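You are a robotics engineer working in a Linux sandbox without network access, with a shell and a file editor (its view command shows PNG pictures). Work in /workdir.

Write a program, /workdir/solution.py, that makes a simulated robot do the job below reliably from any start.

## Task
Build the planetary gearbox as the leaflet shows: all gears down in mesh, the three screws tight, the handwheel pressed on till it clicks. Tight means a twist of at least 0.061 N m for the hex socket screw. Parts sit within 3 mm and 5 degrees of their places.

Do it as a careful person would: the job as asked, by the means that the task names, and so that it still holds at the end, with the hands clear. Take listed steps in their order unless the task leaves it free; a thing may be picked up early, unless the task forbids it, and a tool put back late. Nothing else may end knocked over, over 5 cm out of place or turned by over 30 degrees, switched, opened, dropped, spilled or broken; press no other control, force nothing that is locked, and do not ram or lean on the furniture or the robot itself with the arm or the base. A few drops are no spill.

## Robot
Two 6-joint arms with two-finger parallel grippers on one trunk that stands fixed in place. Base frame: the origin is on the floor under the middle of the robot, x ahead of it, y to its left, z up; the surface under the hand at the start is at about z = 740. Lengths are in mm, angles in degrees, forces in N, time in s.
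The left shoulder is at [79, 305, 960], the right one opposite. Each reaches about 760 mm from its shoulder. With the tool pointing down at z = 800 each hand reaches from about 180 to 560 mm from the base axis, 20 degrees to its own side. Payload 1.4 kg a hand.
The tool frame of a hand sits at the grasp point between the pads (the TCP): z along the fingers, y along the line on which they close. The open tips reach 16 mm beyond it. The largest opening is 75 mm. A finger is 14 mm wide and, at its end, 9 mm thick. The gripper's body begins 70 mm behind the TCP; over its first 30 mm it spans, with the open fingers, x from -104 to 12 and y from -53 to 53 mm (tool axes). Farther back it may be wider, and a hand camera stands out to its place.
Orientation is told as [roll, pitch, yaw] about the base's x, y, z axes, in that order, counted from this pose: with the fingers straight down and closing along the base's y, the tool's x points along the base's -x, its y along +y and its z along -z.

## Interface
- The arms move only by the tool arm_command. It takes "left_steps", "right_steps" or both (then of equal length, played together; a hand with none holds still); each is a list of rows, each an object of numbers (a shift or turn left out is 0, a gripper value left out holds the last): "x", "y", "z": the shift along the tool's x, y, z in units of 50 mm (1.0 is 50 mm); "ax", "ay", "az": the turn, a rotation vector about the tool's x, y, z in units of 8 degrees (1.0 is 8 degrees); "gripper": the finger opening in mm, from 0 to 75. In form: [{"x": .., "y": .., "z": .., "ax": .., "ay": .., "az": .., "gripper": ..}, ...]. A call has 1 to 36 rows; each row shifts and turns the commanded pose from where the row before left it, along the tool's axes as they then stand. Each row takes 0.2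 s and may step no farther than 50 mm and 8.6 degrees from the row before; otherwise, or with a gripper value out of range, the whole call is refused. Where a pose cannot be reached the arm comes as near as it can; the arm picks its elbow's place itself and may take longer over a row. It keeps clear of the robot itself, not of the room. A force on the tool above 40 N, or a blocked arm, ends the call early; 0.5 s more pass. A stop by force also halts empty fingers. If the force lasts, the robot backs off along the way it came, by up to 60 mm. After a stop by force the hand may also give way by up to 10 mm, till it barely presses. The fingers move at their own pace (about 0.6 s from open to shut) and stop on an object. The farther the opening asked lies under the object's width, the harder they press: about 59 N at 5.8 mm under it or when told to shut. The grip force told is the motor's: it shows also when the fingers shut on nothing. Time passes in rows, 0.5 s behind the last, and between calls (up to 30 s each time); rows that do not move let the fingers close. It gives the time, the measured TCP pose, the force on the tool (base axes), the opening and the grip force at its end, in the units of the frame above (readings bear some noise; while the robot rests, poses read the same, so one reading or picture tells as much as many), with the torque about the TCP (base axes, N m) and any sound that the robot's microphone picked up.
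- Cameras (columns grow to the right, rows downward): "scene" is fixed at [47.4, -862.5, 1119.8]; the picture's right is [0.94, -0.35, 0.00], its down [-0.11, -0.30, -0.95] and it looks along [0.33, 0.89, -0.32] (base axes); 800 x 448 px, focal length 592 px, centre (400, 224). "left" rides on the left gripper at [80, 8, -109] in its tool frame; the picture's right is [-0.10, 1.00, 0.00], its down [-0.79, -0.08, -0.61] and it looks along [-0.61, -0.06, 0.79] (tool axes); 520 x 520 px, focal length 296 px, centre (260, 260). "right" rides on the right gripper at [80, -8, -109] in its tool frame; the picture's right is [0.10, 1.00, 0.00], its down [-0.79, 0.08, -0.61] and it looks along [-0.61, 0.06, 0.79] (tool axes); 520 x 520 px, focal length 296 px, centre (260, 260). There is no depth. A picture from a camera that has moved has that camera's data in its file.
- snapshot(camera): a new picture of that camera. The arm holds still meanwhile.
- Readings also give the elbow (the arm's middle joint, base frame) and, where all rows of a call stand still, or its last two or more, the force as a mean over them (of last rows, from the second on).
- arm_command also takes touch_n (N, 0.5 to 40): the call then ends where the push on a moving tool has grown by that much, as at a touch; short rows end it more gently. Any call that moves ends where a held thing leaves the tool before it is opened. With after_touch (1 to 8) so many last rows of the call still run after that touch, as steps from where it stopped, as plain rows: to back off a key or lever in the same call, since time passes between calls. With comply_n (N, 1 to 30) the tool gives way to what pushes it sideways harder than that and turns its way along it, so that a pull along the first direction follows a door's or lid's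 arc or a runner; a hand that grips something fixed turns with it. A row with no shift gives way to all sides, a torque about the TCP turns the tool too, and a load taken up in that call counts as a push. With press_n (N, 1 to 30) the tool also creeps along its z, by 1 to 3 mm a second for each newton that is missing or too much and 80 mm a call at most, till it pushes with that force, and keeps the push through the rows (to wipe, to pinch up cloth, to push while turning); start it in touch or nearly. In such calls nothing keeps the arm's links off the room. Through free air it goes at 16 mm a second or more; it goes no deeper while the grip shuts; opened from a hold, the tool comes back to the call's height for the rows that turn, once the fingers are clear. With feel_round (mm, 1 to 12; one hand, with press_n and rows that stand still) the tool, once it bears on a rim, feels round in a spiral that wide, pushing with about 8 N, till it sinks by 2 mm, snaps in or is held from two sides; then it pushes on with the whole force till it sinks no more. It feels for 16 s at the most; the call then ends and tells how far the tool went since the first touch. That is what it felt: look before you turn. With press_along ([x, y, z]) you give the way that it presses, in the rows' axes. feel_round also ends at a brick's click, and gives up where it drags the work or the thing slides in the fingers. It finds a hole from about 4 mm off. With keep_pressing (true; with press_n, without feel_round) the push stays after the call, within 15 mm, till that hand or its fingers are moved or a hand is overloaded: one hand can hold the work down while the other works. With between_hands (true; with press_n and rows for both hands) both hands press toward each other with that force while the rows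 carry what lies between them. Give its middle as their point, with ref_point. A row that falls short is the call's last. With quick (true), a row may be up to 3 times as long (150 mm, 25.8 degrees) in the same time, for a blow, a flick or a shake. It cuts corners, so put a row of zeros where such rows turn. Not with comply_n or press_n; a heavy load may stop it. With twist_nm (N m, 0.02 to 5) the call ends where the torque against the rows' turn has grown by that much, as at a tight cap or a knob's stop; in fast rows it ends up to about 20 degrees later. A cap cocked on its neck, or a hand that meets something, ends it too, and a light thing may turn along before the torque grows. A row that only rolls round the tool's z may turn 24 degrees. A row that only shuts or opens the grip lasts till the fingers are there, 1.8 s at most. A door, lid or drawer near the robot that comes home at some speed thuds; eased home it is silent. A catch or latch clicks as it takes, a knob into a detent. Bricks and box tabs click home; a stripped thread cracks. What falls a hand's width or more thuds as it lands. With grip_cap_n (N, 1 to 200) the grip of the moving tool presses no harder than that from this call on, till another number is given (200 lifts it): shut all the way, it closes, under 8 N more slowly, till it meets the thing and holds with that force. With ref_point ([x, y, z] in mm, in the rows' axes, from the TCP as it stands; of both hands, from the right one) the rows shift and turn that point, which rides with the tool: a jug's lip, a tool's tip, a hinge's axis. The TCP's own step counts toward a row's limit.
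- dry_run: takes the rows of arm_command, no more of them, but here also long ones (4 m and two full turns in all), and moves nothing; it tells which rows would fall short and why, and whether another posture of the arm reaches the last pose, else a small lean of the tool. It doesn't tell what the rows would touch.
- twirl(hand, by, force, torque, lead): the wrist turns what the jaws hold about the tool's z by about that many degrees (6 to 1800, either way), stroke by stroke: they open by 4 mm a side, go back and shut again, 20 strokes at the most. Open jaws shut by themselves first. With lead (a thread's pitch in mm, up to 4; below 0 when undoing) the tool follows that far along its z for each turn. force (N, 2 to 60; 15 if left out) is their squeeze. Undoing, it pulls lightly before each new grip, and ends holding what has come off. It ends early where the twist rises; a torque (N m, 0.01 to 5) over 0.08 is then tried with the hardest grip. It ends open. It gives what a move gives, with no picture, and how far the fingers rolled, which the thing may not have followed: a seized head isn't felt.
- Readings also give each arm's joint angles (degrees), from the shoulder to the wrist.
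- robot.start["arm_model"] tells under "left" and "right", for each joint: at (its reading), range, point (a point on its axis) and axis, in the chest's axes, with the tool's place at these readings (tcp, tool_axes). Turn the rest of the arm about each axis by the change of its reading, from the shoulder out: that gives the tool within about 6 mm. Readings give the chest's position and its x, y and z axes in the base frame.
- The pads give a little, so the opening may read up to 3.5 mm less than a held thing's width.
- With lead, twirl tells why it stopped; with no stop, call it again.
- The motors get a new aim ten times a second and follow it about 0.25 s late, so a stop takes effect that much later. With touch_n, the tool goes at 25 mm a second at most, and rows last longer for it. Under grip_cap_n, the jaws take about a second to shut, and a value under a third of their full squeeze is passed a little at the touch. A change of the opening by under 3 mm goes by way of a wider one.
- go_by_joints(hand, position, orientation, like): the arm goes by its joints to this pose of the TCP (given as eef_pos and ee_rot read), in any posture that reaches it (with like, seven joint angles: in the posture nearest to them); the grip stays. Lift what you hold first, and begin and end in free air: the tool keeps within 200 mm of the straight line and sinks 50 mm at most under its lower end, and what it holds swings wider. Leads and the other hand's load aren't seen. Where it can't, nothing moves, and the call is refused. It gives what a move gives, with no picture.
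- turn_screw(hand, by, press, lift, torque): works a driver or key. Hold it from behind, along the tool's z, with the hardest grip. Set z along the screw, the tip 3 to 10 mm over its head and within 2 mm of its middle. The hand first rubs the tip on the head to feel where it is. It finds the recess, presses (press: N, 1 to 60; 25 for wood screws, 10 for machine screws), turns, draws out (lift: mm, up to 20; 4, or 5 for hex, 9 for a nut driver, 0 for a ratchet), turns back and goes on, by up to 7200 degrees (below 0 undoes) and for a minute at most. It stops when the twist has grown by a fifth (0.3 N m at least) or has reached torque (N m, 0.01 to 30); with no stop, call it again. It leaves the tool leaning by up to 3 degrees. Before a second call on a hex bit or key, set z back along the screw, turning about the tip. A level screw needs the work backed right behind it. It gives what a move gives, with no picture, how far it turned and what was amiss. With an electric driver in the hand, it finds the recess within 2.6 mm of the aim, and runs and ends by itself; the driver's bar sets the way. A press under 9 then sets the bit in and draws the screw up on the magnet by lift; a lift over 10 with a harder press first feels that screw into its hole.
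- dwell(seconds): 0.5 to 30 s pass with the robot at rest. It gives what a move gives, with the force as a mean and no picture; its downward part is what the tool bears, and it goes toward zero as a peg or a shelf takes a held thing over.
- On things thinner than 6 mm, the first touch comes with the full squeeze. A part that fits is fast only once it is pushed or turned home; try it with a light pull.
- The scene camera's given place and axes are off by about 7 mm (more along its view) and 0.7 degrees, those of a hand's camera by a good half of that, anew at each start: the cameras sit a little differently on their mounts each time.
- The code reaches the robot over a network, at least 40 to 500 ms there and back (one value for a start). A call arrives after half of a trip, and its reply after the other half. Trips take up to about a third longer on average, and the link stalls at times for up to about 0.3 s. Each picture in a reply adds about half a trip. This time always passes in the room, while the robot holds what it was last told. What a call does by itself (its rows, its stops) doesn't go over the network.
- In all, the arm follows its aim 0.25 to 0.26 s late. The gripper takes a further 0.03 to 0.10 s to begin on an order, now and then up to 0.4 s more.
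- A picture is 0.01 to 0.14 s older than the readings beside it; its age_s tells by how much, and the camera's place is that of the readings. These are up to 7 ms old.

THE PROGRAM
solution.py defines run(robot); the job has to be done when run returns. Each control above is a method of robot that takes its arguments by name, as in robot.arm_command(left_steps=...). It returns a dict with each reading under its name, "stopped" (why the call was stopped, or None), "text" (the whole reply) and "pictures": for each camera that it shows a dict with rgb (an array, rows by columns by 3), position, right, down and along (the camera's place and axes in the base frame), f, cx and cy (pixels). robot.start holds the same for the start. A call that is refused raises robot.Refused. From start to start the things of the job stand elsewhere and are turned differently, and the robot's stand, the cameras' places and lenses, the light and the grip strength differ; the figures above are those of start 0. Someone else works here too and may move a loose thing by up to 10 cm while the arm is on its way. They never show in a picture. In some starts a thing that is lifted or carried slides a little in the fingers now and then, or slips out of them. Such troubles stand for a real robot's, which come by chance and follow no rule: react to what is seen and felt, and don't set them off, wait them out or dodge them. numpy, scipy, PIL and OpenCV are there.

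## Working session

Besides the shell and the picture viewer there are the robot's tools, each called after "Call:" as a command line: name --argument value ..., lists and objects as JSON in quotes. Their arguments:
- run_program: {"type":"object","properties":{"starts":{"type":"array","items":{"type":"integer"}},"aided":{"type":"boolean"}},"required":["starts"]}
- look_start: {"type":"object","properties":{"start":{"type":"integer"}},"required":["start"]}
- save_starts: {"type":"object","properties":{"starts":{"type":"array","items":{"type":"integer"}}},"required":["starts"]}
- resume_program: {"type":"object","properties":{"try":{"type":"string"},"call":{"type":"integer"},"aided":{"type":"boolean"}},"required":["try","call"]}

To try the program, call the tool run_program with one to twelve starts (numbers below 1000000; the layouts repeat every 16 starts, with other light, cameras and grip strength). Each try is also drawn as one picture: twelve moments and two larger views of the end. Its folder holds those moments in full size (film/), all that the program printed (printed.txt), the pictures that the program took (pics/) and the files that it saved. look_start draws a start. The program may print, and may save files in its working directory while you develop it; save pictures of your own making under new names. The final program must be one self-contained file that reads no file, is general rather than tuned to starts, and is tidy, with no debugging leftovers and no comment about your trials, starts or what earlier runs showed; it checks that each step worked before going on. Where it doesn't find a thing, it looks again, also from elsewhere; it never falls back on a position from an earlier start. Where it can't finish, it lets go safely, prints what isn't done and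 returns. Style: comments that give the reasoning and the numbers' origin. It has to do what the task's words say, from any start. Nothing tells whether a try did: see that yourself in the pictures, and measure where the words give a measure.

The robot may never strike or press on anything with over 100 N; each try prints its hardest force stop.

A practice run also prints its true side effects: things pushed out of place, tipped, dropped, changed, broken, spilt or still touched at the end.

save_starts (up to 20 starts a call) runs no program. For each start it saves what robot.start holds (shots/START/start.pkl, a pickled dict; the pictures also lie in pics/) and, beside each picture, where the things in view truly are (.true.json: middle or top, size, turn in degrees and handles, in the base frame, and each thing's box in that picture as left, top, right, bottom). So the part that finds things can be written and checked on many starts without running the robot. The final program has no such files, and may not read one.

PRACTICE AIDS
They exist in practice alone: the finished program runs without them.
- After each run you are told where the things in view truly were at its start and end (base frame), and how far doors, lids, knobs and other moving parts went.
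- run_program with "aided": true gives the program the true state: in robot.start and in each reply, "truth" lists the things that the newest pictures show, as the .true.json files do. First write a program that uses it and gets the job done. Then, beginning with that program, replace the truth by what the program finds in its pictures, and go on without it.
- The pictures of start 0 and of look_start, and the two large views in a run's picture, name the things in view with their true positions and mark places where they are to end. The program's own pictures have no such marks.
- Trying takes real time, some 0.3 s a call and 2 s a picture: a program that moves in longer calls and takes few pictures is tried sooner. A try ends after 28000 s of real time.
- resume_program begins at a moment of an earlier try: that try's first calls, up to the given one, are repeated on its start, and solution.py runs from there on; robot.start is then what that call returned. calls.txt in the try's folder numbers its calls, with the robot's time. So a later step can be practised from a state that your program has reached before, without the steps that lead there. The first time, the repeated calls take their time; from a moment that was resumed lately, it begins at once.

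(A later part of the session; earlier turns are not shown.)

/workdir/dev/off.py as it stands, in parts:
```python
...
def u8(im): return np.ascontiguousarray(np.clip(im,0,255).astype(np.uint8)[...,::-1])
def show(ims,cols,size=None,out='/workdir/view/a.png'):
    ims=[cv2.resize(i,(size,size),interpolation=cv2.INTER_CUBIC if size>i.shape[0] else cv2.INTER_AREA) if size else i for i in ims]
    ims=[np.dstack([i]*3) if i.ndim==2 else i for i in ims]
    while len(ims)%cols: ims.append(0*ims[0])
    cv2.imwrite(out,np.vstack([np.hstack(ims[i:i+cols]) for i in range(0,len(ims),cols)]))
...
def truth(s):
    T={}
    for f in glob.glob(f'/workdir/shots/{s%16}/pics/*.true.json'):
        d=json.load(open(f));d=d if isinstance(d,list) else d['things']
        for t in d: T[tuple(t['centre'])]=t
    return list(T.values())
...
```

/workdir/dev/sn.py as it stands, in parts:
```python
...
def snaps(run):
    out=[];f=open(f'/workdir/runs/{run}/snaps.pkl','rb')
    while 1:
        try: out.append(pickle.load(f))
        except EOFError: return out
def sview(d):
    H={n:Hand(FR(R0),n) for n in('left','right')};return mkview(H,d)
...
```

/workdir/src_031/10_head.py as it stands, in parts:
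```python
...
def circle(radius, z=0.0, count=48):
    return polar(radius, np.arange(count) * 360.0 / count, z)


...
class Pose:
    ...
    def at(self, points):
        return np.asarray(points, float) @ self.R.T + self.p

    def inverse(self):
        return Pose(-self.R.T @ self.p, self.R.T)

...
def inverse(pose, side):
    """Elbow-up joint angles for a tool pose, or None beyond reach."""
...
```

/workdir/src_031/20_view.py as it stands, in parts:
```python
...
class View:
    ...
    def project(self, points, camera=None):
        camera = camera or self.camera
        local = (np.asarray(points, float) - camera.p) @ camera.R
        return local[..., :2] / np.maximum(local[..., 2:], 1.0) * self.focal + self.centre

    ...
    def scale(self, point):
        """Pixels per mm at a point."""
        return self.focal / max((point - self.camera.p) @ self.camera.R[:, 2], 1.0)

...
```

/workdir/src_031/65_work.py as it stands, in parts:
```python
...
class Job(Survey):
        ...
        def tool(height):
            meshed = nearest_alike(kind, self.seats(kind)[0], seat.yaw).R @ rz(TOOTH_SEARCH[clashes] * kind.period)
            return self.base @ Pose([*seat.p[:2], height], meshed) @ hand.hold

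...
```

```bash
cd /workdir && cat dev/off.py dev/t81.py dev/dbg.py dev/r7.py dev/build.sh; grep -nE "^(==|!!|stock|board)|touch|refind|pegs|leaning|at grasp|shut" runs/031_start168/log.txt | head -70
```

```text
from sol import *
import glob,sys
class FR:
    def __init__(s,r): s.start=r
R0=pickle.load(open('/workdir/shots/0/start.pkl','rb'))
def thaw(state):
    H={}
    for d in state['hands']:
        h=Hand(FR(R0),d['name']);h.offsets=d['offsets'];h.mount=Pose(*d['mount']);H[h.name]=h;h.sightings=[(q,Pose(p,R)) for q,p,R in d["sightings"]];h._f=d["fingers"]
    return H
def mkview(H,d):
    v=View.__new__(View);v.hand=H[d['hand']];v.raw=(d['rgb'] if 'rgb' in d else cv2.imdecode(d['jpg'],1)[...,::-1].copy());v.q=d['q'];v.opening=d['opening'];v.focal=d['focal'];v.centre=d['centre'];v.size=np.array([520,520]);v.tints={};v.sighted={}
    if 'offsets' in d: v.hand.offsets=d['offsets'];v.hand.mount=Pose(*d['mount'])
    v.update();return v
def load(path):
    S,H,V=_load(path)
    for h in H.values():
        own=[v for v in V if v.hand is h];h.fingers=own[0],h._f
        h.gains=wood_gains(own[:4])
    return S,H,V
def _load(path):
    S=pickle.load(open(path,'rb'));H=thaw(S['state']);return S,H,[mkview(H,d) for d in S['views']]
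def u8(im): return np.ascontiguousarray(np.clip(im,0,255).astype(np.uint8)[...,::-1])
def show(ims,cols,size=None,out='/workdir/view/a.png'):
    ims=[cv2.resize(i,(size,size),interpolation=cv2.INTER_CUBIC if size>i.shape[0] else cv2.INTER_AREA) if size else i for i in ims]
    ims=[np.dstack([i]*3) if i.ndim==2 else i for i in ims]
    while len(ims)%cols: ims.append(0*ims[0])
    cv2.imwrite(out,np.vstack([np.hstack(ims[i:i+cols]) for i in range(0,len(ims),cols)]))
def top(im): return np.ascontiguousarray(im.transpose(1,0,2)[::-1,::-1] if im.ndim==3 else im.T[::-1,::-1])
import json
def truth(s):
    T={}
    for f in glob.glob(f'/workdir/shots/{s%16}/pics/*.true.json'):
        d=json.load(open(f));d=d if isinstance(d,list) else d['things']
        for t in d: T[tuple(t['centre'])]=t
    return list(T.values())
def mkjob(path):
    S,H,V=load(path);j=Job(FR(R0));j.hands=[H['right'],H['left']];j.views=V;j.base=Pose(*S['state']['base']);return j

def stocked(run):
    j=mkjob(f'/workdir/runs/{run}/survey.pkl');j.refine();j.bench=Bench(j.views);j.take_stock()
    j.area=cv2.convexHull(np.float32([t.pose.p[:2] for t in j.loose]+[j.base.p[:2]]));return j
from sn import *
run='031_start168';D=snaps(run);at=np.array(D[16]['pose'][0])+[0,0,5];ims=[]
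S,H,V=load(f'/workdir/runs/{run}/survey.pkl')
def cr(v,tag):
    c=v.project(at);w=60*v.scale(at);S=200
    if not v.shows(at)[0]: return
    M=np.array([[-S/w,0,S/2+c[0]*S/w],[0,-S/w,S/2+c[1]*S/w]]);im=cv2.warpAffine(u8(v.rgb),M,(S,S),flags=cv2.INTER_CUBIC);cv2.putText(im,tag,(3,14),0,.5,(0,255,255),1);ims.append(im)
for i,v in enumerate(V):
    if v.scale(at)>0.9: cr(v,f's{i}')
for i,d in enumerate(D[:18]): cr(sview(d),f"{i} {d['tag']}")
show(ims,7)

# ---- development only
import pickle, time
np.set_printoptions(suppress=True, linewidth=200, precision=2)
_log = open("log.txt", "a")
def note(*a):
    def f(x):
        return f"{x:.2f}" if isinstance(x, (float, np.floating)) else " ".join(map(f, x)) if isinstance(x, (tuple, list)) else "[" + " ".join(f"{v:.1f}" for v in x.ravel()) + "]" if isinstance(x, np.ndarray) else str(x)
    print(*map(f, a), file=_log, flush=True)
def keep(name, obj):
    pickle.dump(obj, open(name + ".pkl", "wb"))
def freeze(job):
    """Picklable state of a job."""
    return dict(base=(job.base.p, job.base.R), hands=[dict(name=h.name, offsets=h.offsets, mount=(h.mount.p, h.mount.R),
        fingers=h.fingers and h.fingers[1], sightings=[(q, s.p, s.R) for q, s in h.sightings]) for h in job.hands])
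def frozen_view(v):
    return dict(hand=v.hand.name, jpg=cv2.imencode('.jpg',np.clip(np.rint(v.rgb),0,255).astype(np.uint8)[...,::-1],[cv2.IMWRITE_JPEG_QUALITY,97,cv2.IMWRITE_JPEG_SAMPLING_FACTOR,cv2.IMWRITE_JPEG_SAMPLING_FACTOR_444])[1], q=v.q, opening=v.opening, focal=v.focal, centre=v.centre)

_snaps = []
def snap(view, tag, kind=None, pose=None):
    d = frozen_view(view); d.update(offsets=view.hand.offsets, mount=(view.hand.mount.p, view.hand.mount.R), tag=tag,
        kind=kind and kind.name, pose=pose and (pose.p, pose.R))
    _snaps.append(0)
    note("   #", len(_snaps) - 1, tag)
    with open("snaps.pkl" if __name__ != "sol" else "/dev/null", "ab") as f:
        pickle.dump(d, f)
def thaw_job(robot, path):
    S = pickle.load(open(path, "rb"))
    job = Job(robot)
    for h, d in zip(job.hands, S["state"]["hands"]):
        h.offsets, h.mount = d["offsets"], Pose(*d["mount"])
    job.base, job.board = Pose(*S["state"]["base"]), Pose(*S["board"])
    job.bench = Bench.__new__(Bench); job.bench.__dict__.update(S["bench"])
    K = {k.name: k for k in PARTS}
    job.loose = [Thing(K[n], Pose(p, R)) for n, p, R in S["loose"]]
    job.built = [Thing(K[n], Pose(p, R)) for n, p, R in S.get("built", [])]
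    return job
def freeze_job(job, name):
    keep(name, dict(state=freeze(job), loose=[(t.kind.name, t.pose.p, t.pose.R) for t in job.loose], built=[(t.kind.name, t.pose.p, t.pose.R) for t in job.built],
        board=(job.board.p, job.board.R), bench=job.bench.__dict__))

def torques(h):
    q = h.q; P = forward(q, h.side); Q = forward(q + 0.01 * np.eye(6), h.side)
    J = np.column_stack([(Q.p - P.p) / 1000 / np.radians(0.01), [turn_vector(R @ P.R.T) / 0.01 for R in Q.R]])
    return J @ np.concatenate([h.force, h.reply[h.name + "_moment"]])
class Counted:
    def __init__(s, robot, n): s.r, s.n = robot, n
    def __getattr__(s, k):
        f = getattr(s.r, k)
        if k in ("start", "Refused"): return f
        def g(**a):
            s.n += 1
            return f(**a)
        return g

def where(job, hand, seat):
    p = job.base.inverse() @ hand.part
    return np.array([*(rz(job.base.yaw - hand.pose.yaw - 180) @ (p.p - seat.p))[:2], p.p[2], wrap(p.yaw - seat.yaw), *p.R[:2, 2] * 57.3])
_truth = [None]
def _look(self):
    reply = self.robot.snapshot(camera=self.name); _truth[0] = reply.get("truth")
    return View(self, reply["pictures"][self.name])
Hand.look = _look
def truly(job, hand):
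    T = _truth[0]
    if not T: return ""
    T = T["things"] if isinstance(T, dict) else T
    B = [t for t in T if t["name"] == "gearbox base"]; S = [t for t in T if "screw" in t["name"]]
    if not B or not S: return "T-"
    s = min(S, key=lambda t: np.linalg.norm(np.array(t["centre"]) - hand.pose.p)); c = np.array(s["centre"])
    posts = [np.array(B[0]["centre"]) + polar(POST_CIRCLE, B[0]["yaw"] + a) for a in POST_ANGLES]
    d = c - min(posts, key=lambda p: flat(p - c))
    return f"TRUE {np.round((rz(-hand.pose.yaw - 180) @ d)[:2], 1)} tip {c[2] - 747.5:.1f} foot {s['foot_top_z'][0] - 740} tilt {s['tilt']}"
_run = run
def run(robot):
    import traceback, resource
    try:
        _run(robot)
    except Exception:
        note(traceback.format_exc()); print("CRASH", traceback.format_exc()[-300:])
    note("maxrss MB", resource.getrusage(resource.RUSAGE_SELF).ru_maxrss / 1024, "cpu", time.process_time())
#!/bin/bash
# build.sh [extra files...]  -> solution.py ; dev/sol.py is the importable library
cd /workdir; cat src/*.py > dev/sol.py; cat src/*.py "$@" > solution.py; python3 -m pyflakes solution.py 2>/dev/null; python3 -c "import ast;ast.parse(open('solution.py').read())"
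cat dev/dbg.py | sed 's/open("log.txt", "a")/__import__("sys").stdout/' >> dev/sol.py
15:board [363.7 -393.3 740.0] 0.00 [366.1 -395.0 740.0] -0.43 0.49 [365.8 -394.6 740.0] -0.02 0.72 [366.1 -393.9 740.0] -0.08 0.71 [367.1 -394.0 740.0] -0.28 0.74
28:stock ring gear [256.1 19.4 740.0] 3.10 1.16
29:stock keeper [437.1 -30.2 740.0] 3.35 65.72
30:stock planet [308.0 164.9 740.0] 3.59 13.00
31:stock planet [472.2 100.7 740.0] 2.61 0.00
32:stock planet [272.5 253.4 740.0] 2.51 9.20
33:stock handwheel [199.6 -370.4 740.0] 3.72 0.00
34:stock sun gear [431.3 -319.3 740.0] 5.33 17.54
35:stock bearing [343.0 -320.6 752.0] 4.13 0.00
36:stock bearing [386.5 -340.2 752.0] 3.08 0.00
37:stock bearing [368.7 -253.7 752.0] 0.58 0.00
38:stock screw [309.9 -82.8 740.0] 0.98 0.00
39:stock screw [447.6 -169.0 740.0] 0.92 0.00
40:stock screw [464.8 -217.5 740.0] 0.92 0.00
41:== bearing [368.7 -253.7 752.0] direct right 0 0.35 0.04 0.39 0.15 t 82.20
42: pegs 14.79 17.79 0.50
43: leaning 0.90 0.57
44: refind bearing [-1.3 -1.2 0.0] 0.00 0.90 1.00 False
46: touch [-0.2 0.1 1.3] [-0.0 0.2 0.2] [-1.5 -0.2 8.5] 8.90 0
47: pegs 15.47 18.72 0.52
48: leaning 0.85 0.48
49: refind bearing [-0.5 -0.6 0.0] 0.00 0.85 1.00 False
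51: at grasp [-1.2 -0.5 -0.5]
52: shut 20.70 51.00 [-0.8 0.3 -0.1]
58:== bearing [325.2 -150.0 740.0] direct right 0 0.00 0.04 0.04 0.00 t 137.20
59: refind bearing [1.7 1.6 0.0] 0.00 0.81 1.00 False
61: touch [-0.6 -0.2 1.4] [-0.2 -0.2 -0.0] [-0.6 -0.7 9.8] 8.81 1.81
62: refind bearing [-0.1 -1.8 0.0] 0.00 0.73 1.00 False
64: at grasp [-1.0 -1.7 -0.5]
65: shut 20.60 51.00 [-0.9 2.0 -0.5]
80:== bearing [343.0 -320.6 752.0] direct right -7 0.00 1.52 1.52 0.00 t 166.40
81: pegs 43.60 45.56 0.69
82: refind bearing [-2.1 -0.7 0.0] 0.00 0.82 1.00 False
84: touch [-1.6 -0.8 4.4] [-0.3 0.3 0.3] [-2.0 -0.3 10.0] 8.57 0
85: pegs 45.31 46.01 0.64
86: refind bearing [0.4 -0.7 0.0] 0.00 0.74 1.00 False
88: at grasp [0.3 -0.1 -0.5]
89: shut 20.30 50.60 [1.8 -0.5 -0.5]
106:== bearing [386.5 -340.2 752.0] direct right -7 1.84 1.78 3.63 1.92 t 202.20
107: pegs 3.49 3.19 0.70
108: refind bearing [-8.7 1.7 6.0] 0.00 0.72 1.00 False
110: touch [-0.0 0.4 1.4] [0.1 -0.2 -0.1] [-0.8 0.0 9.2] 9.13 0
111: pegs 2.49 2.59 0.54
112: refind bearing [0.6 -0.1 0.0] 0.00 0.58 1.00 False
114: at grasp [-0.1 -0.9 -6.5]
115: at grasp [0.8 -0.7 0.7]
116: shut 6.40 51.00 [1.0 -2.6 -0.9]
117:!! trouble the bearing is not in the fingers
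121:board [365.8 -393.0 740.0] 0.00 [365.3 -394.4 740.0] -0.29 0.79 [367.9 -394.5 740.0] 0.34 0.74 [367.4 -395.6 740.0] -0.11 0.74 [366.4 -395.2 740.0] -0.00 0.89
134:stock ring gear [256.8 19.6 740.0] 2.61 0.00
135:stock keeper [436.9 -29.1 740.0] 5.12 66.04
136:stock planet [472.4 101.4 740.0] 4.51 0.00
137:stock planet [307.8 165.9 740.0] 4.28 16.00
138:stock planet [272.2 254.5 740.0] 3.44 9.85
139:stock handwheel [199.4 -368.7 740.0] 1.45 0.00
140:stock sun gear [432.1 -319.5 740.0] 3.06 18.36
141:stock screw [311.3 -81.8 740.0] 0.96 0.00
142:stock screw [466.8 -217.3 740.0] 0.93 0.00
143:stock screw [450.1 -169.1 740.0] 0.90 0.00
144:!! trouble a bearing was not found
147:board [365.7 -393.3 740.0] 0.00 [365.6 -394.8 740.0] -0.57 0.74 [366.2 -395.7 740.0] -0.17 0.77 [366.1 -395.7 740.0] 0.02 0.90 [365.3 -395.0 740.0] -0.11 0.89
160:stock ring gear [256.8 19.6 740.0] 2.36 1.26
161:stock keeper [436.6 -29.4 740.0] 5.37 66.02
162:stock planet [472.1 101.4 740.0] 4.62 0.00
163:stock planet [307.7 166.0 740.0] 4.32 16.00
164:stock planet [272.2 254.6 740.0] 3.18 9.59
165:stock handwheel [198.6 -368.9 740.0] 1.66 0.00
166:stock sun gear [431.7 -319.6 740.0] 3.32 18.22
167:stock screw [310.9 -82.0 740.0] 0.92 0.00
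168:stock screw [466.6 -217.2 740.0] 0.92 0.00
```

```bash
cd /workdir && sed -n 76,120p runs/031_start168/log.txt; cat dev/sn.py; cat src/30_parts.py | sed -n 1,347p
```

```text
 @ on [-1.8 -0.1 10.8 0.0 0.5 0.3] [-0.5 -1.1 9.9]
 base [-0.7 -0.1 0.4] 0.25 [0.1 0.2] 102 3
   # 9 after
 built bearing [-0.2 0.1 -0.0] -0.00 0.69 1.00
== bearing [343.0 -320.6 752.0] direct right -7 0.00 1.52 1.52 0.00 t 166.40
 pegs 43.60 45.56 0.69
 refind bearing [-2.1 -0.7 0.0] 0.00 0.82 1.00 False
   # 10 find
 touch [-1.6 -0.8 4.4] [-0.3 0.3 0.3] [-2.0 -0.3 10.0] 8.57 0
 pegs 45.31 46.01 0.64
 refind bearing [0.4 -0.7 0.0] 0.00 0.74 1.00 False
   # 11 find
 at grasp [0.3 -0.1 -0.5]
 shut 20.30 50.60 [1.8 -0.5 -0.5]
   # 12 held
 held [-1.9 -0.4 17.8] [-0.7 -1.1 0.0] 0.00 0.73 0.79 20.30
   # 13 held
 held [-2.2 0.0 17.8] [0.3 0.4 -0.0] 0.00 0.74 0.79 20.30
 base [-1.8 0.5 0.1] 0.41 [0.3 -0.0] 92 3
   # 14 held
 held [-2.2 -0.0 17.8] [0.0 -0.1 0.0] 0.00 0.76 0.79 20.30
 base [0.1 -0.0 -0.5] -1.05 [0.3 0.0] 86 1
 @ trial [-0.6 -1.2 32.3 1.2 0.1 -0.2] [0.3 0.7 0.2 -0.3 0.0 0.0]
 @ in [-1.3 -0.8 22.7 0.2 0.1 -0.6] [-0.4 0.7 1.7] aside [0.0 0.0 0.0] -0.50 0 0.40
 @ on [-0.4 -0.6 13.3 0.3 0.3 -0.4] [-0.9 -0.9 14.8]
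 @ on [-0.6 -0.5 13.4 0.3 0.1 -0.8] [-0.8 -1.8 15.0]
 @ rocked [-1.0 -0.4 13.3 0.1 -0.2 -1.3] [-0.5 -1.4 15.6]
 base [-0.3 0.7 0.5] 0.45 [0.2 -0.0] 91 2
   # 15 after
 built bearing [0.3 0.2 0.0] 0.00 0.77 1.00
== bearing [386.5 -340.2 752.0] direct right -7 1.84 1.78 3.63 1.92 t 202.20
 pegs 3.49 3.19 0.70
 refind bearing [-8.7 1.7 6.0] 0.00 0.72 1.00 False
   # 16 find
 touch [-0.0 0.4 1.4] [0.1 -0.2 -0.1] [-0.8 0.0 9.2] 9.13 0
 pegs 2.49 2.59 0.54
 refind bearing [0.6 -0.1 0.0] 0.00 0.58 1.00 False
   # 17 find
 at grasp [-0.1 -0.9 -6.5]
 at grasp [0.8 -0.7 0.7]
 shut 6.40 51.00 [1.0 -2.6 -0.9]
!! trouble the bearing is not in the fingers
  heard thud, thud
 spot [7.2 1.5 -0.7] 1.00
 base [3.9 -3.7 -2.1] 120.31 [0.4 -0.6] 112 3
from off import *
K={k.name:k for k in (*PARTS,LYING)}
def snaps(run):
    out=[];f=open(f'/workdir/runs/{run}/snaps.pkl','rb')
    while 1:
        try: out.append(pickle.load(f))
        except EOFError: return out
def sview(d):
    H={n:Hand(FR(R0),n) for n in('left','right')};return mkview(H,d)
def crop(d,w=130,S=300,draw=True,at=None):
    v=sview(d);pose=Pose(*d['pose']) if d['pose'] else None;k=K.get(d['kind'])
    c=v.project(at if at is not None else pose.at([0,0,k.height/2]) if pose else v.tool.at([0,0,30]))
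    M=np.array([[-S/w,0,S/2+c[0]*S/w],[0,-S/w,S/2+c[1]*S/w]]);im=cv2.warpAffine(u8(v.rgb),M,(S,S),flags=cv2.INTER_CUBIC)
    if pose and draw:
        for b,t,O,_,_ in k.layers:
            for o in O:
                p=v.project(pose.at(np.column_stack([o,0*o[:,0]+t])))@M[:,:2].T+M[:,2]
                for x,y in p[::max(1,len(p)//20) if len(p)<60 else 1]: cv2.circle(im,(int(round(x)),int(round(y))),0,(0,255,0),2 if len(p)<60 else 1)
    return im
if __name__=='__main__':
    D=snaps(sys.argv[1]);w=int(sys.argv[2]);S=int(sys.argv[3]);ims=[]
    idx=[i for a in sys.argv[5:] for i in (range(int(a.split('-')[0]),int(a.split('-')[-1])+1))]
    for i in idx:
        if i>=len(D): continue
        im=crop(D[i],w,S);cv2.putText(im,f"{i} {D[i]['tag']}",(3,14),0,.5,(0,255,255),1);ims.append(im)
    show(ims,int(sys.argv[4]))

# ---------------------------------------------------------------- the parts
# Sizes were measured in close pictures. A part's own frame lies in the middle of its underside;
# its x goes through a tooth (through a gap of the ring, along an arm of the keeper).

def disc(radius, x=0.0, y=0.0):
    return circle(radius, 0, 40)[:, :2] + [x, y]


def box(x0, x1, y0, y1):
    return np.array([[x0, y0], [x1, y0], [x1, y1], [x0, y1]], float)


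def toothed(count, flank):
    """Outline of a gear; flank lists (radius, half width) from a tooth's foot to its tip."""
    radii, widths = np.array(flank, float).T
    angles = np.degrees(widths / radii)
    angles = np.concatenate([-angles, angles[::-1]]) + np.arange(count)[:, None] * 360.0 / count
    return polar(np.concatenate([radii, radii[::-1]]), angles)[..., :2].reshape(-1, 2)


def three_arms(length, half_width, hub):
    end = polar(half_width, np.arange(-90, 91, 45.0))[:, :2] + [length - half_width, 0]
    root = np.degrees(np.arcsin(half_width / hub))
    arm = np.vstack([end, polar(hub, np.linspace(root, 120 - root, 3))[:, :2]])
    return np.vstack([arm @ rz(angle)[:2, :2].T for angle in POST_ANGLES])


def channels(rgb, sigma=0.6):
    return np.moveaxis(blur(rgb, sigma) + 6, -1, 0)


def blue(rgb):
    r, g, b = channels(rgb)
    return np.maximum(b - 0.7 * r - 0.5 * g, 0)


def yellow(rgb):
    r, g, b = channels(rgb)
    return np.maximum(np.minimum(g, 1.8 * r - g) - 1.2 * b, 0) * ramp(g / r, 0.64, 0.74) * ramp(b / g, 0.6, 0.46)


def orange(rgb):
    r, g, b = channels(rgb)
    return np.maximum(r - 0.9 * g - 0.6 * b, 0) * ramp(g / r, 0.8, 0.7) * ramp(b / g, 0.9, 0.75)


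def red(rgb):
    r, g, b = channels(rgb)
    return np.maximum(r - 1.2 * g, 0) * ramp(r / g, 1.25, 1.45) * ramp(b / g, 0.65, 0.8)


def white(rgb):
    r, g, b = channels(rgb)
    return np.maximum(np.minimum(r, 3 * b - 2 * r), 0)


def bright(rgb):
    return np.log(channels(rgb, 0.4).mean(0) / 6)


def dark(rgb):
    """How much darker a spot is than what lies round it."""
    r = channels(rgb, 0.4)[0]
    return 1 - r / cv2.morphologyEx(blur(r, 1.0), cv2.MORPH_CLOSE, np.ones((25, 25), np.uint8))


@lru_cache(maxsize=None)
def evened(tint):
    """A tint against its strongest value nearby, which takes out the fingers' shadows."""
    def even(rgb):
        image = tint(rgb).astype(np.float32)
        return image / (blur(cv2.dilate(image, np.ones((9, 9), np.uint8)), 2.2) + 6)
    return tint if tint in (bright, dark) else even


class Kind:
    """A kind of part: a stack of prisms (bottom, top, outlines, shade of the side, shade of the top)."""

    def __init__(self, name, count, tint, layers, period=0.0, margin=3.0, fine=0.25):
        self.name, self.count, self.tint, self.layers = name, count, tint, layers
        self.period = period            # the turn after which it looks the same; 0 if it is round
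        self.margin, self.fine = margin, fine
        self.height = max(layer[1] for layer in layers)
        self.middle = (self.height + min(layer[0] for layer in layers)) / 2
        self.radius = max(np.linalg.norm(np.vstack(layer[2]), axis=1).max() for layer in layers)

    def hull(self, pose, grown=0.0):
        rims = [circle(np.linalg.norm(np.vstack(outlines), axis=1).max() + grown, z, 16)
                for bottom, top, outlines, _, _ in self.layers for z in (0 if bottom == top else bottom, top)]
        return pose.at(np.vstack(rims))

    def solids(self, pose, grown=0.0):
        """Convex solids that together cover the part; the ring and the keeper leave room to look past them."""
        if self.radius < 30:
            return [self.hull(pose, grown)]
        if self.period < 120:
            pieces = [np.vstack([polar(r, a + np.array([0, 10, 20])) for r in (46 - grown, 57.5 + grown)])
                      for a in range(0, 360, 20)]
        else:
            arm = np.column_stack([box(-5, 54 + grown, -10 - grown, 10 + grown), np.zeros(4)])
            pieces = [arm @ rz(angle).T for angle in POST_ANGLES]
        return [pose.at(np.vstack([piece, piece + UP * self.height])) for piece in pieces]

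    def draw(self, eye, yaw, half, step):
        """The part's tops, its sides and its surroundings, as a camera at eye casts them on the plane at mid-height."""
        size = 2 * round(half / step) + 1
        canvas = np.zeros((2 * size, 2 * size, 3), np.uint8)
        slope = flat(eye) / max(eye[2] - self.height, 1.0)
        for bottom, top, outlines, side, face in self.layers:
            outlines = [points @ rz(yaw)[:2, :2].T for points in outlines]
            for z in np.linspace(bottom, top, 1 + int(np.ceil((top - bottom) * slope / max(step, 0.5)))):
                grow = (eye[2] - self.height / 2) / (eye[2] - z)
                cast = [np.rint((((points - eye[:2]) * grow + eye[:2]) * 2 / step + size - 0.5) * 16).astype(np.int32)
                        for points in outlines]
                cv2.fillPoly(canvas, cast, (int(250 * face), 0, 1) if z == top else (0, int(250 * side), 1), shift=4)
        shades = cv2.resize(canvas[..., :2].astype(np.float32) / 250, (size, size), interpolation=cv2.INTER_AREA)
        support = cv2.distanceTransform(1 - canvas[::2, ::2, 2], cv2.DIST_L2, 3) <= self.margin / step
        return shades, support.astype(np.float32)

    def match(self, view, image, mask, pose, reach, step, yaws, gain=1.0):
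        """The best of the poses near this one, by correlation over what is not hidden.

        How bright the sides are against the tops depends on the light: gain is the factor on the
        sides' shade, and the result tells in .gain which one would have fitted best.
        """
        eye = pose.inverse().at(view.camera.p)
        plane = pose @ Pose([0, 0, self.height / 2])
        half = self.radius + self.margin + 1 + self.height / 2 * min(flat(eye) / max(eye[2] - self.height, 1), 3)
        wide = (round(half / step) + round(reach / step) + 1) * step
        patch = view.from_above(image, plane, wide, step)
        seen = (view.from_above(mask, plane, wide, step) > 0.99).astype(np.float32)
        patch = patch * seen / max(float((patch * seen).max()), 1e-6)

        def total(a, b):
            return cv2.matchTemplate(a, b, cv2.TM_CCORR)
        results = []
        for yaw in yaws:
            faces, support = self.draw(eye, yaw, half, step)
            faces = blur(faces, 0.9 / view.scale(pose.p) / step)
            shades = (faces[..., 0] + gain * faces[..., 1]) * support
            n, both = total(seen, support) + 1e-3, total(patch, shades)
            found, wanted = total(patch, support), total(seen, shades)
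            spread = (total(patch * patch, support) - found ** 2 / n) * (total(seen, shades ** 2) - wanted ** 2 / n)
            share = wanted / shades.sum()
            scores = (both - found * wanted / n) / np.sqrt(np.maximum(spread, 0) + (0.004 * n) ** 2) * (share > 0.2)
            column, row, score = peak(scores)
            results.append((score, column, row, share[round(row), round(column)], yaw, faces, support))
        best = int(np.argmax([result[0] for result in results]))
        score, column, row, share, yaw, faces, support = results[best]
        if 0 < best < len(yaws) - 1:
            a, c = results[best - 1][0], results[best + 1][0]
            yaw += (yaws[1] - yaws[0]) * 0.5 * (a - c) / min(a - 2 * score + c, -1e-9)
        window = np.s_[round(row):round(row) + len(support), round(column):round(column) + len(support)]
        used = seen[window] * support > 0
        tops, sides, _ = np.linalg.lstsq(np.column_stack([faces[used], support[used]]), patch[window][used], rcond=None)[0]
        middle = (len(scores) - 1) / 2
        pose = pose @ Pose([(column - middle) * step, (row - middle) * step, 0], rz(yaw))
        pose.score, pose.share, pose.gain = score, float(share), float(np.clip(sides / max(tops, 1e-3), 0.3, 2.2))
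        return pose

    def fit(self, view, pose, reach=6.0, hidden=(), any_yaw=True, coarse=False):
        """The part's pose in a view, sought in the plane of the given one; with .score and visible .share."""
        image, mask = view.tinted(evened(self.tint)), view.free_of(hidden).astype(np.float32)
        step = max(0.8 / view.scale(pose.p), self.radius / 60, reach / 60)
        count = int(np.ceil(np.radians(self.period) * self.radius / max(2 * step, 1.2))) if any_yaw else 0
        count = min(count, 20)
        yaws = np.arange(count) * self.period / count if count > 1 else [0.0]
        pose = self.match(view, image, mask, pose, reach, step, yaws)
        if coarse:
            return pose
        notch = self.period / count if count > 1 else min(self.period / 6, 3.0)
        for spread in (notch, 0, notch / 2):
            pose = self.match(view, image, mask, pose, max(2 * step, 1.0), self.fine,
                              [-spread, 0, spread] if spread else [0.0], pose.gain)
        return pose

    def fit_by_size(self, view, pose, reach, hidden, any_yaw):
        """Like fit, but up to 15 mm higher or lower too: a large part's size in the picture tells its distance."""
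        pose = self.fit(view, pose, reach, hidden, any_yaw)
        for step in (4, 4, 4, 2, 1):
            sight = pose.at([0, 0, self.middle]) - view.camera.p
            others = [self.fit(view, pose.moved(sight * rise / sight[2]), 3, hidden, any_yaw) for rise in (-step, step)]
            pose = max([pose] + others, key=lambda pose: pose.score)
        return pose


def gear(count, flank, end, height, side, more=(), taper=2.5):
    """The layers of a gear. Its teeth taper toward both faces, from this flank to that at the end."""
    between = (np.array(flank) + end) / 2
    levels = (0, taper / 2, taper, height / 2, height - taper, height - taper / 2, height)
    return [(bottom, top, [*map(disc, more[:1] if top <= height / 2 else more[-1:]), toothed(count, shape)], side, 1)
            for bottom, top, shape in zip(levels, levels[1:], (end, between, flank, flank, between, end))]


PLANET = Kind("planet", 3, blue, gear(18, [(15.1, 1.9), (18, 1.55), (19.2, 0.6)], [(15.1, 1.15), (16.6, 0.45), (18.2, 0.25)],
                                      14, 0.5, (11, 7), 3.3), period=20)
SUN = Kind("sun gear", 1, yellow, gear(12, [(9.4, 1.5), (12, 1.35), (13.6, 0.65)], [(9.4, 1.2), (11.4, 0.6), (12.9, 0.3)], 14, 0.9)
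           + [(14, 26, [disc(4.8)], 0.9, 1), (26, 38, [disc(4)], 0.9, 1)], period=30)
RING = Kind("ring gear", 1, orange, gear(48, [(46.4, 2.3), (48, 1.75), (50.5, 0.85)], [(47.1, 2.7), (48.6, 2.4), (50.5, 1.2)],
                                         15, 0.5, (57,)), period=7.5, fine=0.4)
KEEPER = Kind("keeper", 1, white, [
    (0, 8, [three_arms(54, 8, 13.5), disc(5.4)] + [disc(2.75, *polar(30, a)[:2]) for a in POST_ANGLES], 0.5, 1)],
    period=120, fine=0.3)
HANDWHEEL = Kind("handwheel", 1, red, [(0, 13, [disc(16.5)], 0.7, 1), (13, 16, [disc(15.5)], 0.7, 1)])
# A bearing's steel mirrors its surroundings; the dark seal between its rings is what shows steadily.
BEARING = Kind("bearing", 3, bright, [(7, 7, [disc(11), disc(4.2)], 1, 1), (6.6, 6.6, [disc(9.25), disc(6)], 0.2, 0.2)],
               margin=0, fine=0.2)
SCREW = Kind("screw", 3, dark, [(0, 0.7, [disc(1.6)], 1, 1), (0.7, 1.4, [disc(2.1)], 1, 1), (1.4, 10, [disc(2.5)], 1, 1),
                                (10, 14.5, [disc(4.1)], 1, 1), (14.5, 15, [disc(3.7)], 1, 1)], fine=0.2)
# A screw that has fallen over rests on its head's edge and its tip, which points along x and 11.5 degrees down.
LYING = Kind("lying screw", 0, dark, [
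    (max(z - half, 0), z + half, [box(x0, x1, -width, width)], 1, 1)
    for x0, x1, z, radius in ((-7.1, -2.4, 4.6, 4.2), (-2.4, 2, 3.7, 2.5), (2, 6.2, 2.85, 2.5), (6.2, 7.5, 2.3, 1.9))
    for half, width in radius * np.array([[0.97, 0.35], [0.72, 0.72], [0.35, 0.97]])], period=360, fine=0.2)
STOOD_UP = Pose([7.5, 0, 2.2], ry(-78.5))       # the frame of the standing screw in that of the lying one
PARTS = (BEARING, SUN, PLANET, RING, KEEPER, SCREW, HANDWHEEL)

# The board that carries the bearings and the key's holder; its frame lies on the bench under the key.
BOARD_SIDES = (-57, 39, -33, 176)
BOARD_TOP, PEG_SHOULDER, PEG_TOP, HOLDER_TOP, HANDLE_BOTTOM, HANDLE_TOP = 12.0, 18.0, 23.0, 60.0, 108.0, 135.0
PEGS = [(15.0, 55.0 + 46 * k) for k in range(3)]
HANDLE = Kind("key", 1, red, [(0, HANDLE_TOP - HANDLE_BOTTOM, [box(-36, 36, -10, 10)], 0.7, 1)], period=180, fine=1.0)
BOARD = Kind("board", 1, dark, [
    (0, BOARD_TOP, [box(*BOARD_SIDES)], 1, 0),
    (BOARD_TOP, BOARD_TOP, [disc(2.8, -31, 75 + 38 * k) for k in range(3)], 1, 1),
    (BOARD_TOP, PEG_SHOULDER, [disc(6, *peg) for peg in PEGS], 0.8, 0.8),
    (PEG_SHOULDER, PEG_TOP, [disc(3.5, *peg) for peg in PEGS], 0.8, 0.8),
    (BOARD_TOP, HOLDER_TOP, [disc(10.5)], 0.7, 0.7)], period=360, fine=1.0)


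WOOD = np.array([155.0, 135.0, 96.0])       # the bench's colour, as a mean over many cameras and lights


def wood(rgb):
    r, g, b = channels(rgb, 1.0)
    return (b < 0.86 * g) & (b > 0.42 * g) & (g > 0.72 * r) & (g < r)


def wood_gains(views):
    """The factors on a camera's channels that give the bench its usual colour."""
    pixels = np.vstack([view.rgb[wood(view.rgb) * view.free > 0] for view in views] + [[WOOD]])
    return (WOOD / np.median(pixels, 0)).astype(np.float32)


def wood_level(view):
    """How bright the bench is in this picture."""
    return float(np.median(np.append(view.rgb[..., 0][view.tinted(wood) > 0], 150)))


def blobs(mask):
    """Middle, area and longest extent (pixels) of each patch in a mask."""
    _, _, stats, middles = cv2.connectedComponentsWithStats(mask.astype(np.uint8))
    return zip(middles[1:], stats[1:, 4], stats[1:, 2:4].max(1))


def hunches(view, kind, z):
    """Places where a patch of the right colour and size suggests a part that stands at height z."""
    image = view.tinted(kind.tint) * view.free
    if kind is BEARING:
        r, _, b = channels(view.rgb)
        steel = ((b > 0.8 * r) & (r > 60)).astype(np.uint8)
        mask = cv2.morphologyEx(steel, cv2.MORPH_CLOSE, np.ones((5, 5))) * view.free
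    elif kind is SCREW:
        mask = (image > 0.55) & (view.tinted(white) < 60)
    elif kind is KEEPER:
        mask = image > 0.7 * wood_level(view)
    else:
        mask = image > 12
    for middle, area, extent in blobs(mask):
        place = view.locate(middle, z + kind.height / 2)
        size = view.scale(place) * np.hypot(2 * kind.radius, kind.height)
        if 0.4 * size < extent < 1.7 * size and area > 0.03 * size ** 2 and flat(place - view.camera.p) < 620:
            yield Pose([place[0], place[1], z])


def grain(rgb):
    r = channels(rgb, 0.7)[0]
    return np.abs(r / blur(r, 2.0) - 1)


def surroundings(view, kind, pose):
    """The pixels round a part that show wood, and their share of all that lies round it."""
    around = pose.at(np.vstack([circle(kind.radius + gap, 0) for gap in (6, 12)]))
    pixels = view.project(around[view.shows(around, view.free_of([kind.hull(pose, 2)]))])
    wooden = pixels[sample(view.tinted(wood), pixels) > 0.5]
    return wooden, len(wooden) / max(len(pixels), 9)


def sightings(view, kind, z):
    """The parts of one kind that a view shows, roughly, if they stand at height z."""
    if kind not in view.sighted:
        view.sighted[kind] = []
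        for guess in hunches(view, kind, z):
            if kind is HANDLE or surroundings(view, kind, guess)[1] > 0.4:      # the leaflet's drawings are on white
                pose = kind.fit(view, guess, 0.8 * kind.radius + 2, coarse=True)
                if pose.score > (0.52 if kind is SCREW else 0.6) and pose.share > 0.45:     # a screw may be lying
                    weight = (pose.score - 0.5) * pose.share * min(view.scale(pose.p), 1.0)
                    view.sighted[kind].append((view.project(pose.at([0, 0, kind.middle])), pose, weight))
    found = []
    for pixel, first, weight in view.sighted[kind]:         # the calibration may have changed since
        pose = Pose(view.locate(pixel, z + kind.middle) - UP * kind.middle, first.R)
        pose.view, pose.share, pose.weight = view, first.share, weight
        found.append(pose)
    return found


def agree(poses, within):
    """Merge sightings of the same thing; those that most pictures bear out come first."""
    groups = []
    for pose in sorted(poses, key=lambda pose: -pose.weight):
        group = next((group for group in groups if flat(group[0].p - pose.p) < within), None)
        if group is None:
            groups.append([pose])
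        else:
            group.append(pose)
    merged = []
    for group in groups:
        weights = np.array([pose.weight for pose in group])
        pose = Pose(np.average([pose.p for pose in group], 0, weights ** 2), group[0].R)
        pose.weight, pose.group = weights.sum(), group
        merged.append(pose)
    return sorted(merged, key=lambda pose: -pose.weight)


def judge_screw(views, place, hidden, believed=SCREW):
    """Whether a dark spot is more like a standing or a lying screw in all the nearest views: kind and pose."""
    views = [view for view in views if view.shows(SCREW.hull(place), view.free_of(hidden)).mean() > 0.4]
    views = sorted(views, key=lambda view: -view.scale(place.p))[:6]

    def trial(kind, yaw):
        fits = [kind.fit(view, Pose(place.p, rz(yaw)), 7, hidden, any_yaw=False, coarse=True) for view in views]
        shares = [(fit.share * view.scale(place.p)) ** 2 for fit, view in zip(fits, views)] + [0.03]
        pose = Pose(np.average([fit.p for fit in fits] + [place.p], 0, shares), rz(yaw))
        pose.score = np.average([fit.score for fit in fits] + [0], weights=shares) - 0.04 * (kind is not believed)
        return kind, pose
    options = [trial(LYING, yaw) for yaw in range(0, 360, 24)]
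    best = max(options, key=lambda option: option[1].score)[1]
    options += [trial(LYING, best.yaw + step) for step in (-12, -6, 6, 12)] + [trial(SCREW, 0)]
    kind, pose = max(options, key=lambda option: option[1].score)
    # Knots look much like screws, but are less black; so do slots in the plywood of other kits, but it has no grain.
    core = pose.at(circle(2, kind.middle, 8))
    black = np.median([np.nan_to_num(sample(view.tinted(dark), view.project(core))).max() for view in views] or [0])
    grainy = np.median(np.hstack([sample(view.tinted(grain), surroundings(view, kind, pose)[0]) for view in views] + [0]))
    pose.weight = 0.01 + ramp(pose.score, 0.6, 0.95) ** 2 * ramp(black, 0.35, 0.6) * ramp(grainy, 0.003, 0.015)
    note("   judged", kind.name, pose.p, pose.yaw, pose.score, max(o[1].score for o in options if o[0] is not kind), grainy * 100, black, len(views))
    return kind, pose
```

```bash
cd /workdir/dev && cat > t82.py <<'E'
from sn import *
run='031_start168';D=snaps(run)
p3=np.array(D[16]['pose'][0]);print('third',p3)
ims=[]
for i in (10,11,12,16):
    v=sview(D[i]);print(i,D[i]['tag'],v.tool.p,v.tool.yaw,'third in tool',v.tool.inverse().at(p3+[0,0,7]),'opening',v.opening)
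    im=u8(v.rgb)[::-1,::-1].copy();c=519-v.project(p3+[0,0,7]);cv2.circle(im,(int(c[0]),int(c[1])),2,(0,255,0),-1)
    ims.append(im)
show(ims,2,600)
print([ (t['name'],t['centre']) for t in truth(168) if 'bear' in t['name'] or 'key' in t['name']])
E
python3 t82.py
```

```text
third [ 377.77 -338.51  758.  ]
10 find [ 344.41 -319.13  815.06] -179.20888178953837 third in tool [-38.5  -19.79  46.05] opening 31.6
11 find [ 341.38 -321.6   773.15] -179.70339294915746 third in tool [-37.04 -17.08   3.53] opening 31.5
12 held [ 339.94 -322.11  774.27] -179.72082548777425 third in tool [-38.65 -16.54   4.27] opening 20.3
16 find [ 391.74 -335.61  818.68] -149.81446044389367 third in tool [ 7.6   4.63 54.83] opening 32.1
[('ball bearing', [370.0, -251.0, 758.0]), ('ball bearing', [346.0, -318.0, 755.0]), ('ball bearing', [385.0, -336.0, 761.0]), ('tee handle hex key', [370.0, -391.0, 813.0])]
```

View /workdir/view/a.png

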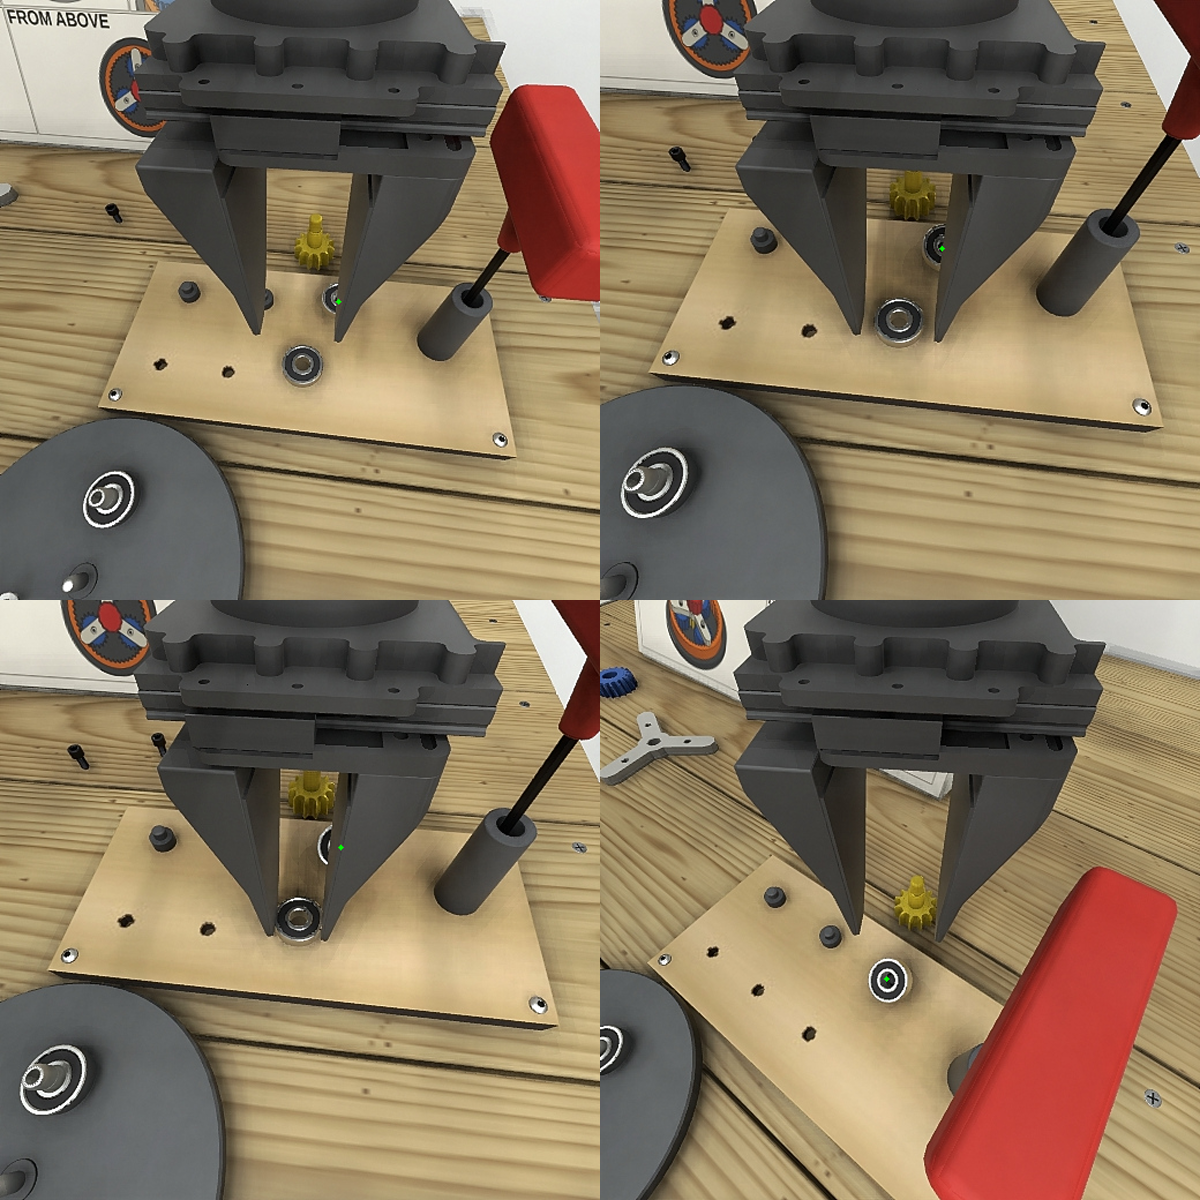

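```bash
cd /workdir/dev && cat > t82.py <<'E'
from sn import *
run='031_start168';D=snaps(run);print(len(D))
p3=np.array(D[16]['pose'][0]);print('third',p3)
ims=[]
for i in (10,11,12,16,17,18):
    if i>=len(D): continue
    v=sview(D[i]);at=p3+[0,0,5]
    c=v.project(at);w=60*v.scale(at);S=400
    M=np.array([[-S/w,0,S/2+c[0]*S/w],[0,-S/w,S/2+c[1]*S/w]]);im=cv2.warpAffine(u8(v.rgb),M,(S,S),flags=cv2.INTER_CUBIC);cv2.putText(im,str(i),(3,14),0,.5,(0,255,255),1)
    for z in (0,7):
      for x,y in v.project(p3+circle(11,z,24))@M[:,:2].T+M[:,2]: cv2.circle(im,(int(x),int(y)),1,(0,255,0) if z else (0,0,255),-1)
    ims.append(im)
show(ims,3)
E
python3 t82.py; ls /workdir/runs/031_start168/ /workdir/runs/031_start168/pics | head -70; grep -n "" /workdir/runs/031_start168/calls.txt | sed -n 125,165p | cut -c1-200
```

```text
18
third [ 377.77 -338.51  758.  ]
/workdir/runs/031_start168/:
calls.txt
film
film.png
log.txt
look276.pkl
look358.pkl
look440.pkl
look523.pkl
look605.pkl
pics
printed.txt
snaps.pkl
solution.py
survey.pkl

/workdir/runs/031_start168/pics:
000_left.json
000_left.png
000_right.json
000_right.png
000_scene.json
000_scene.png
003_right.json
003_right.png
006_right.json
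006_right.png
008_right.json
008_right.png
012_left.json
012_left.png
014_left.json
014_left.png
016_left.json
016_left.png
020_right.json
020_right.png
023_right.json
023_right.png
025_right.json
025_right.png
028_right.json
028_right.png
030_right.json
030_right.png
033_right.json
033_right.png
035_right.json
035_right.png
038_right.json
038_right.png
040_right.json
040_right.png
042_right.json
042_right.png
045_right.json
045_right.png
047_right.json
047_right.png
051_left.json
051_left.png
053_left.json
053_left.png
055_left.json
055_left.png
058_left.json
058_left.png
060_left.json
060_left.png
062_left.json
125:125 183.5 s arm_command
126:126 183.6 s snapshot
127:127 184.6 s go_by_joints
128:128 187.3 s arm_command
129:129 187.4 s snapshot
130:130 188.8 s arm_command
131:131 189.6 s go_by_joints
132:132 192.3 s arm_command
133:133 194.1 s arm_command
134:134 195.1 s arm_command
135:135 197.2 s arm_command
136:136 198.4 s arm_command
137:137 199.2 s arm_command
138:138 200.2 s arm_command
139:139 202.2 s arm_command
140:140 202.2 s snapshot
141:141 204.1 s arm_command
142:142 206.7 s arm_command
143:143 207.9 s arm_command
144:144 207.9 s snapshot
145:145 209.0 s go_by_joints
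146:146 212.8 s arm_command
147:147 212.9 s snapshot
148:148 214.8 s arm_command
149:149 215.6 s go_by_joints
150:150 218.2 s arm_command
151:151 219.2 s arm_command
152:152 219.2 s snapshot
153:153 220.5 s arm_command
154:154 222.5 s arm_command
155:155 222.6 s snapshot
156:156 222.7 s snapshot
157:157 224.3 s arm_command
158:158 225.6 s arm_command
159:159 226.4 s arm_command
160:160 228.8 s arm_command
161:161 228.8 s snapshot
162:162 230.6 s arm_command
163:163 230.7 s snapshot
164:164 232.5 s arm_command
165:165 232.5 s snapshot
```

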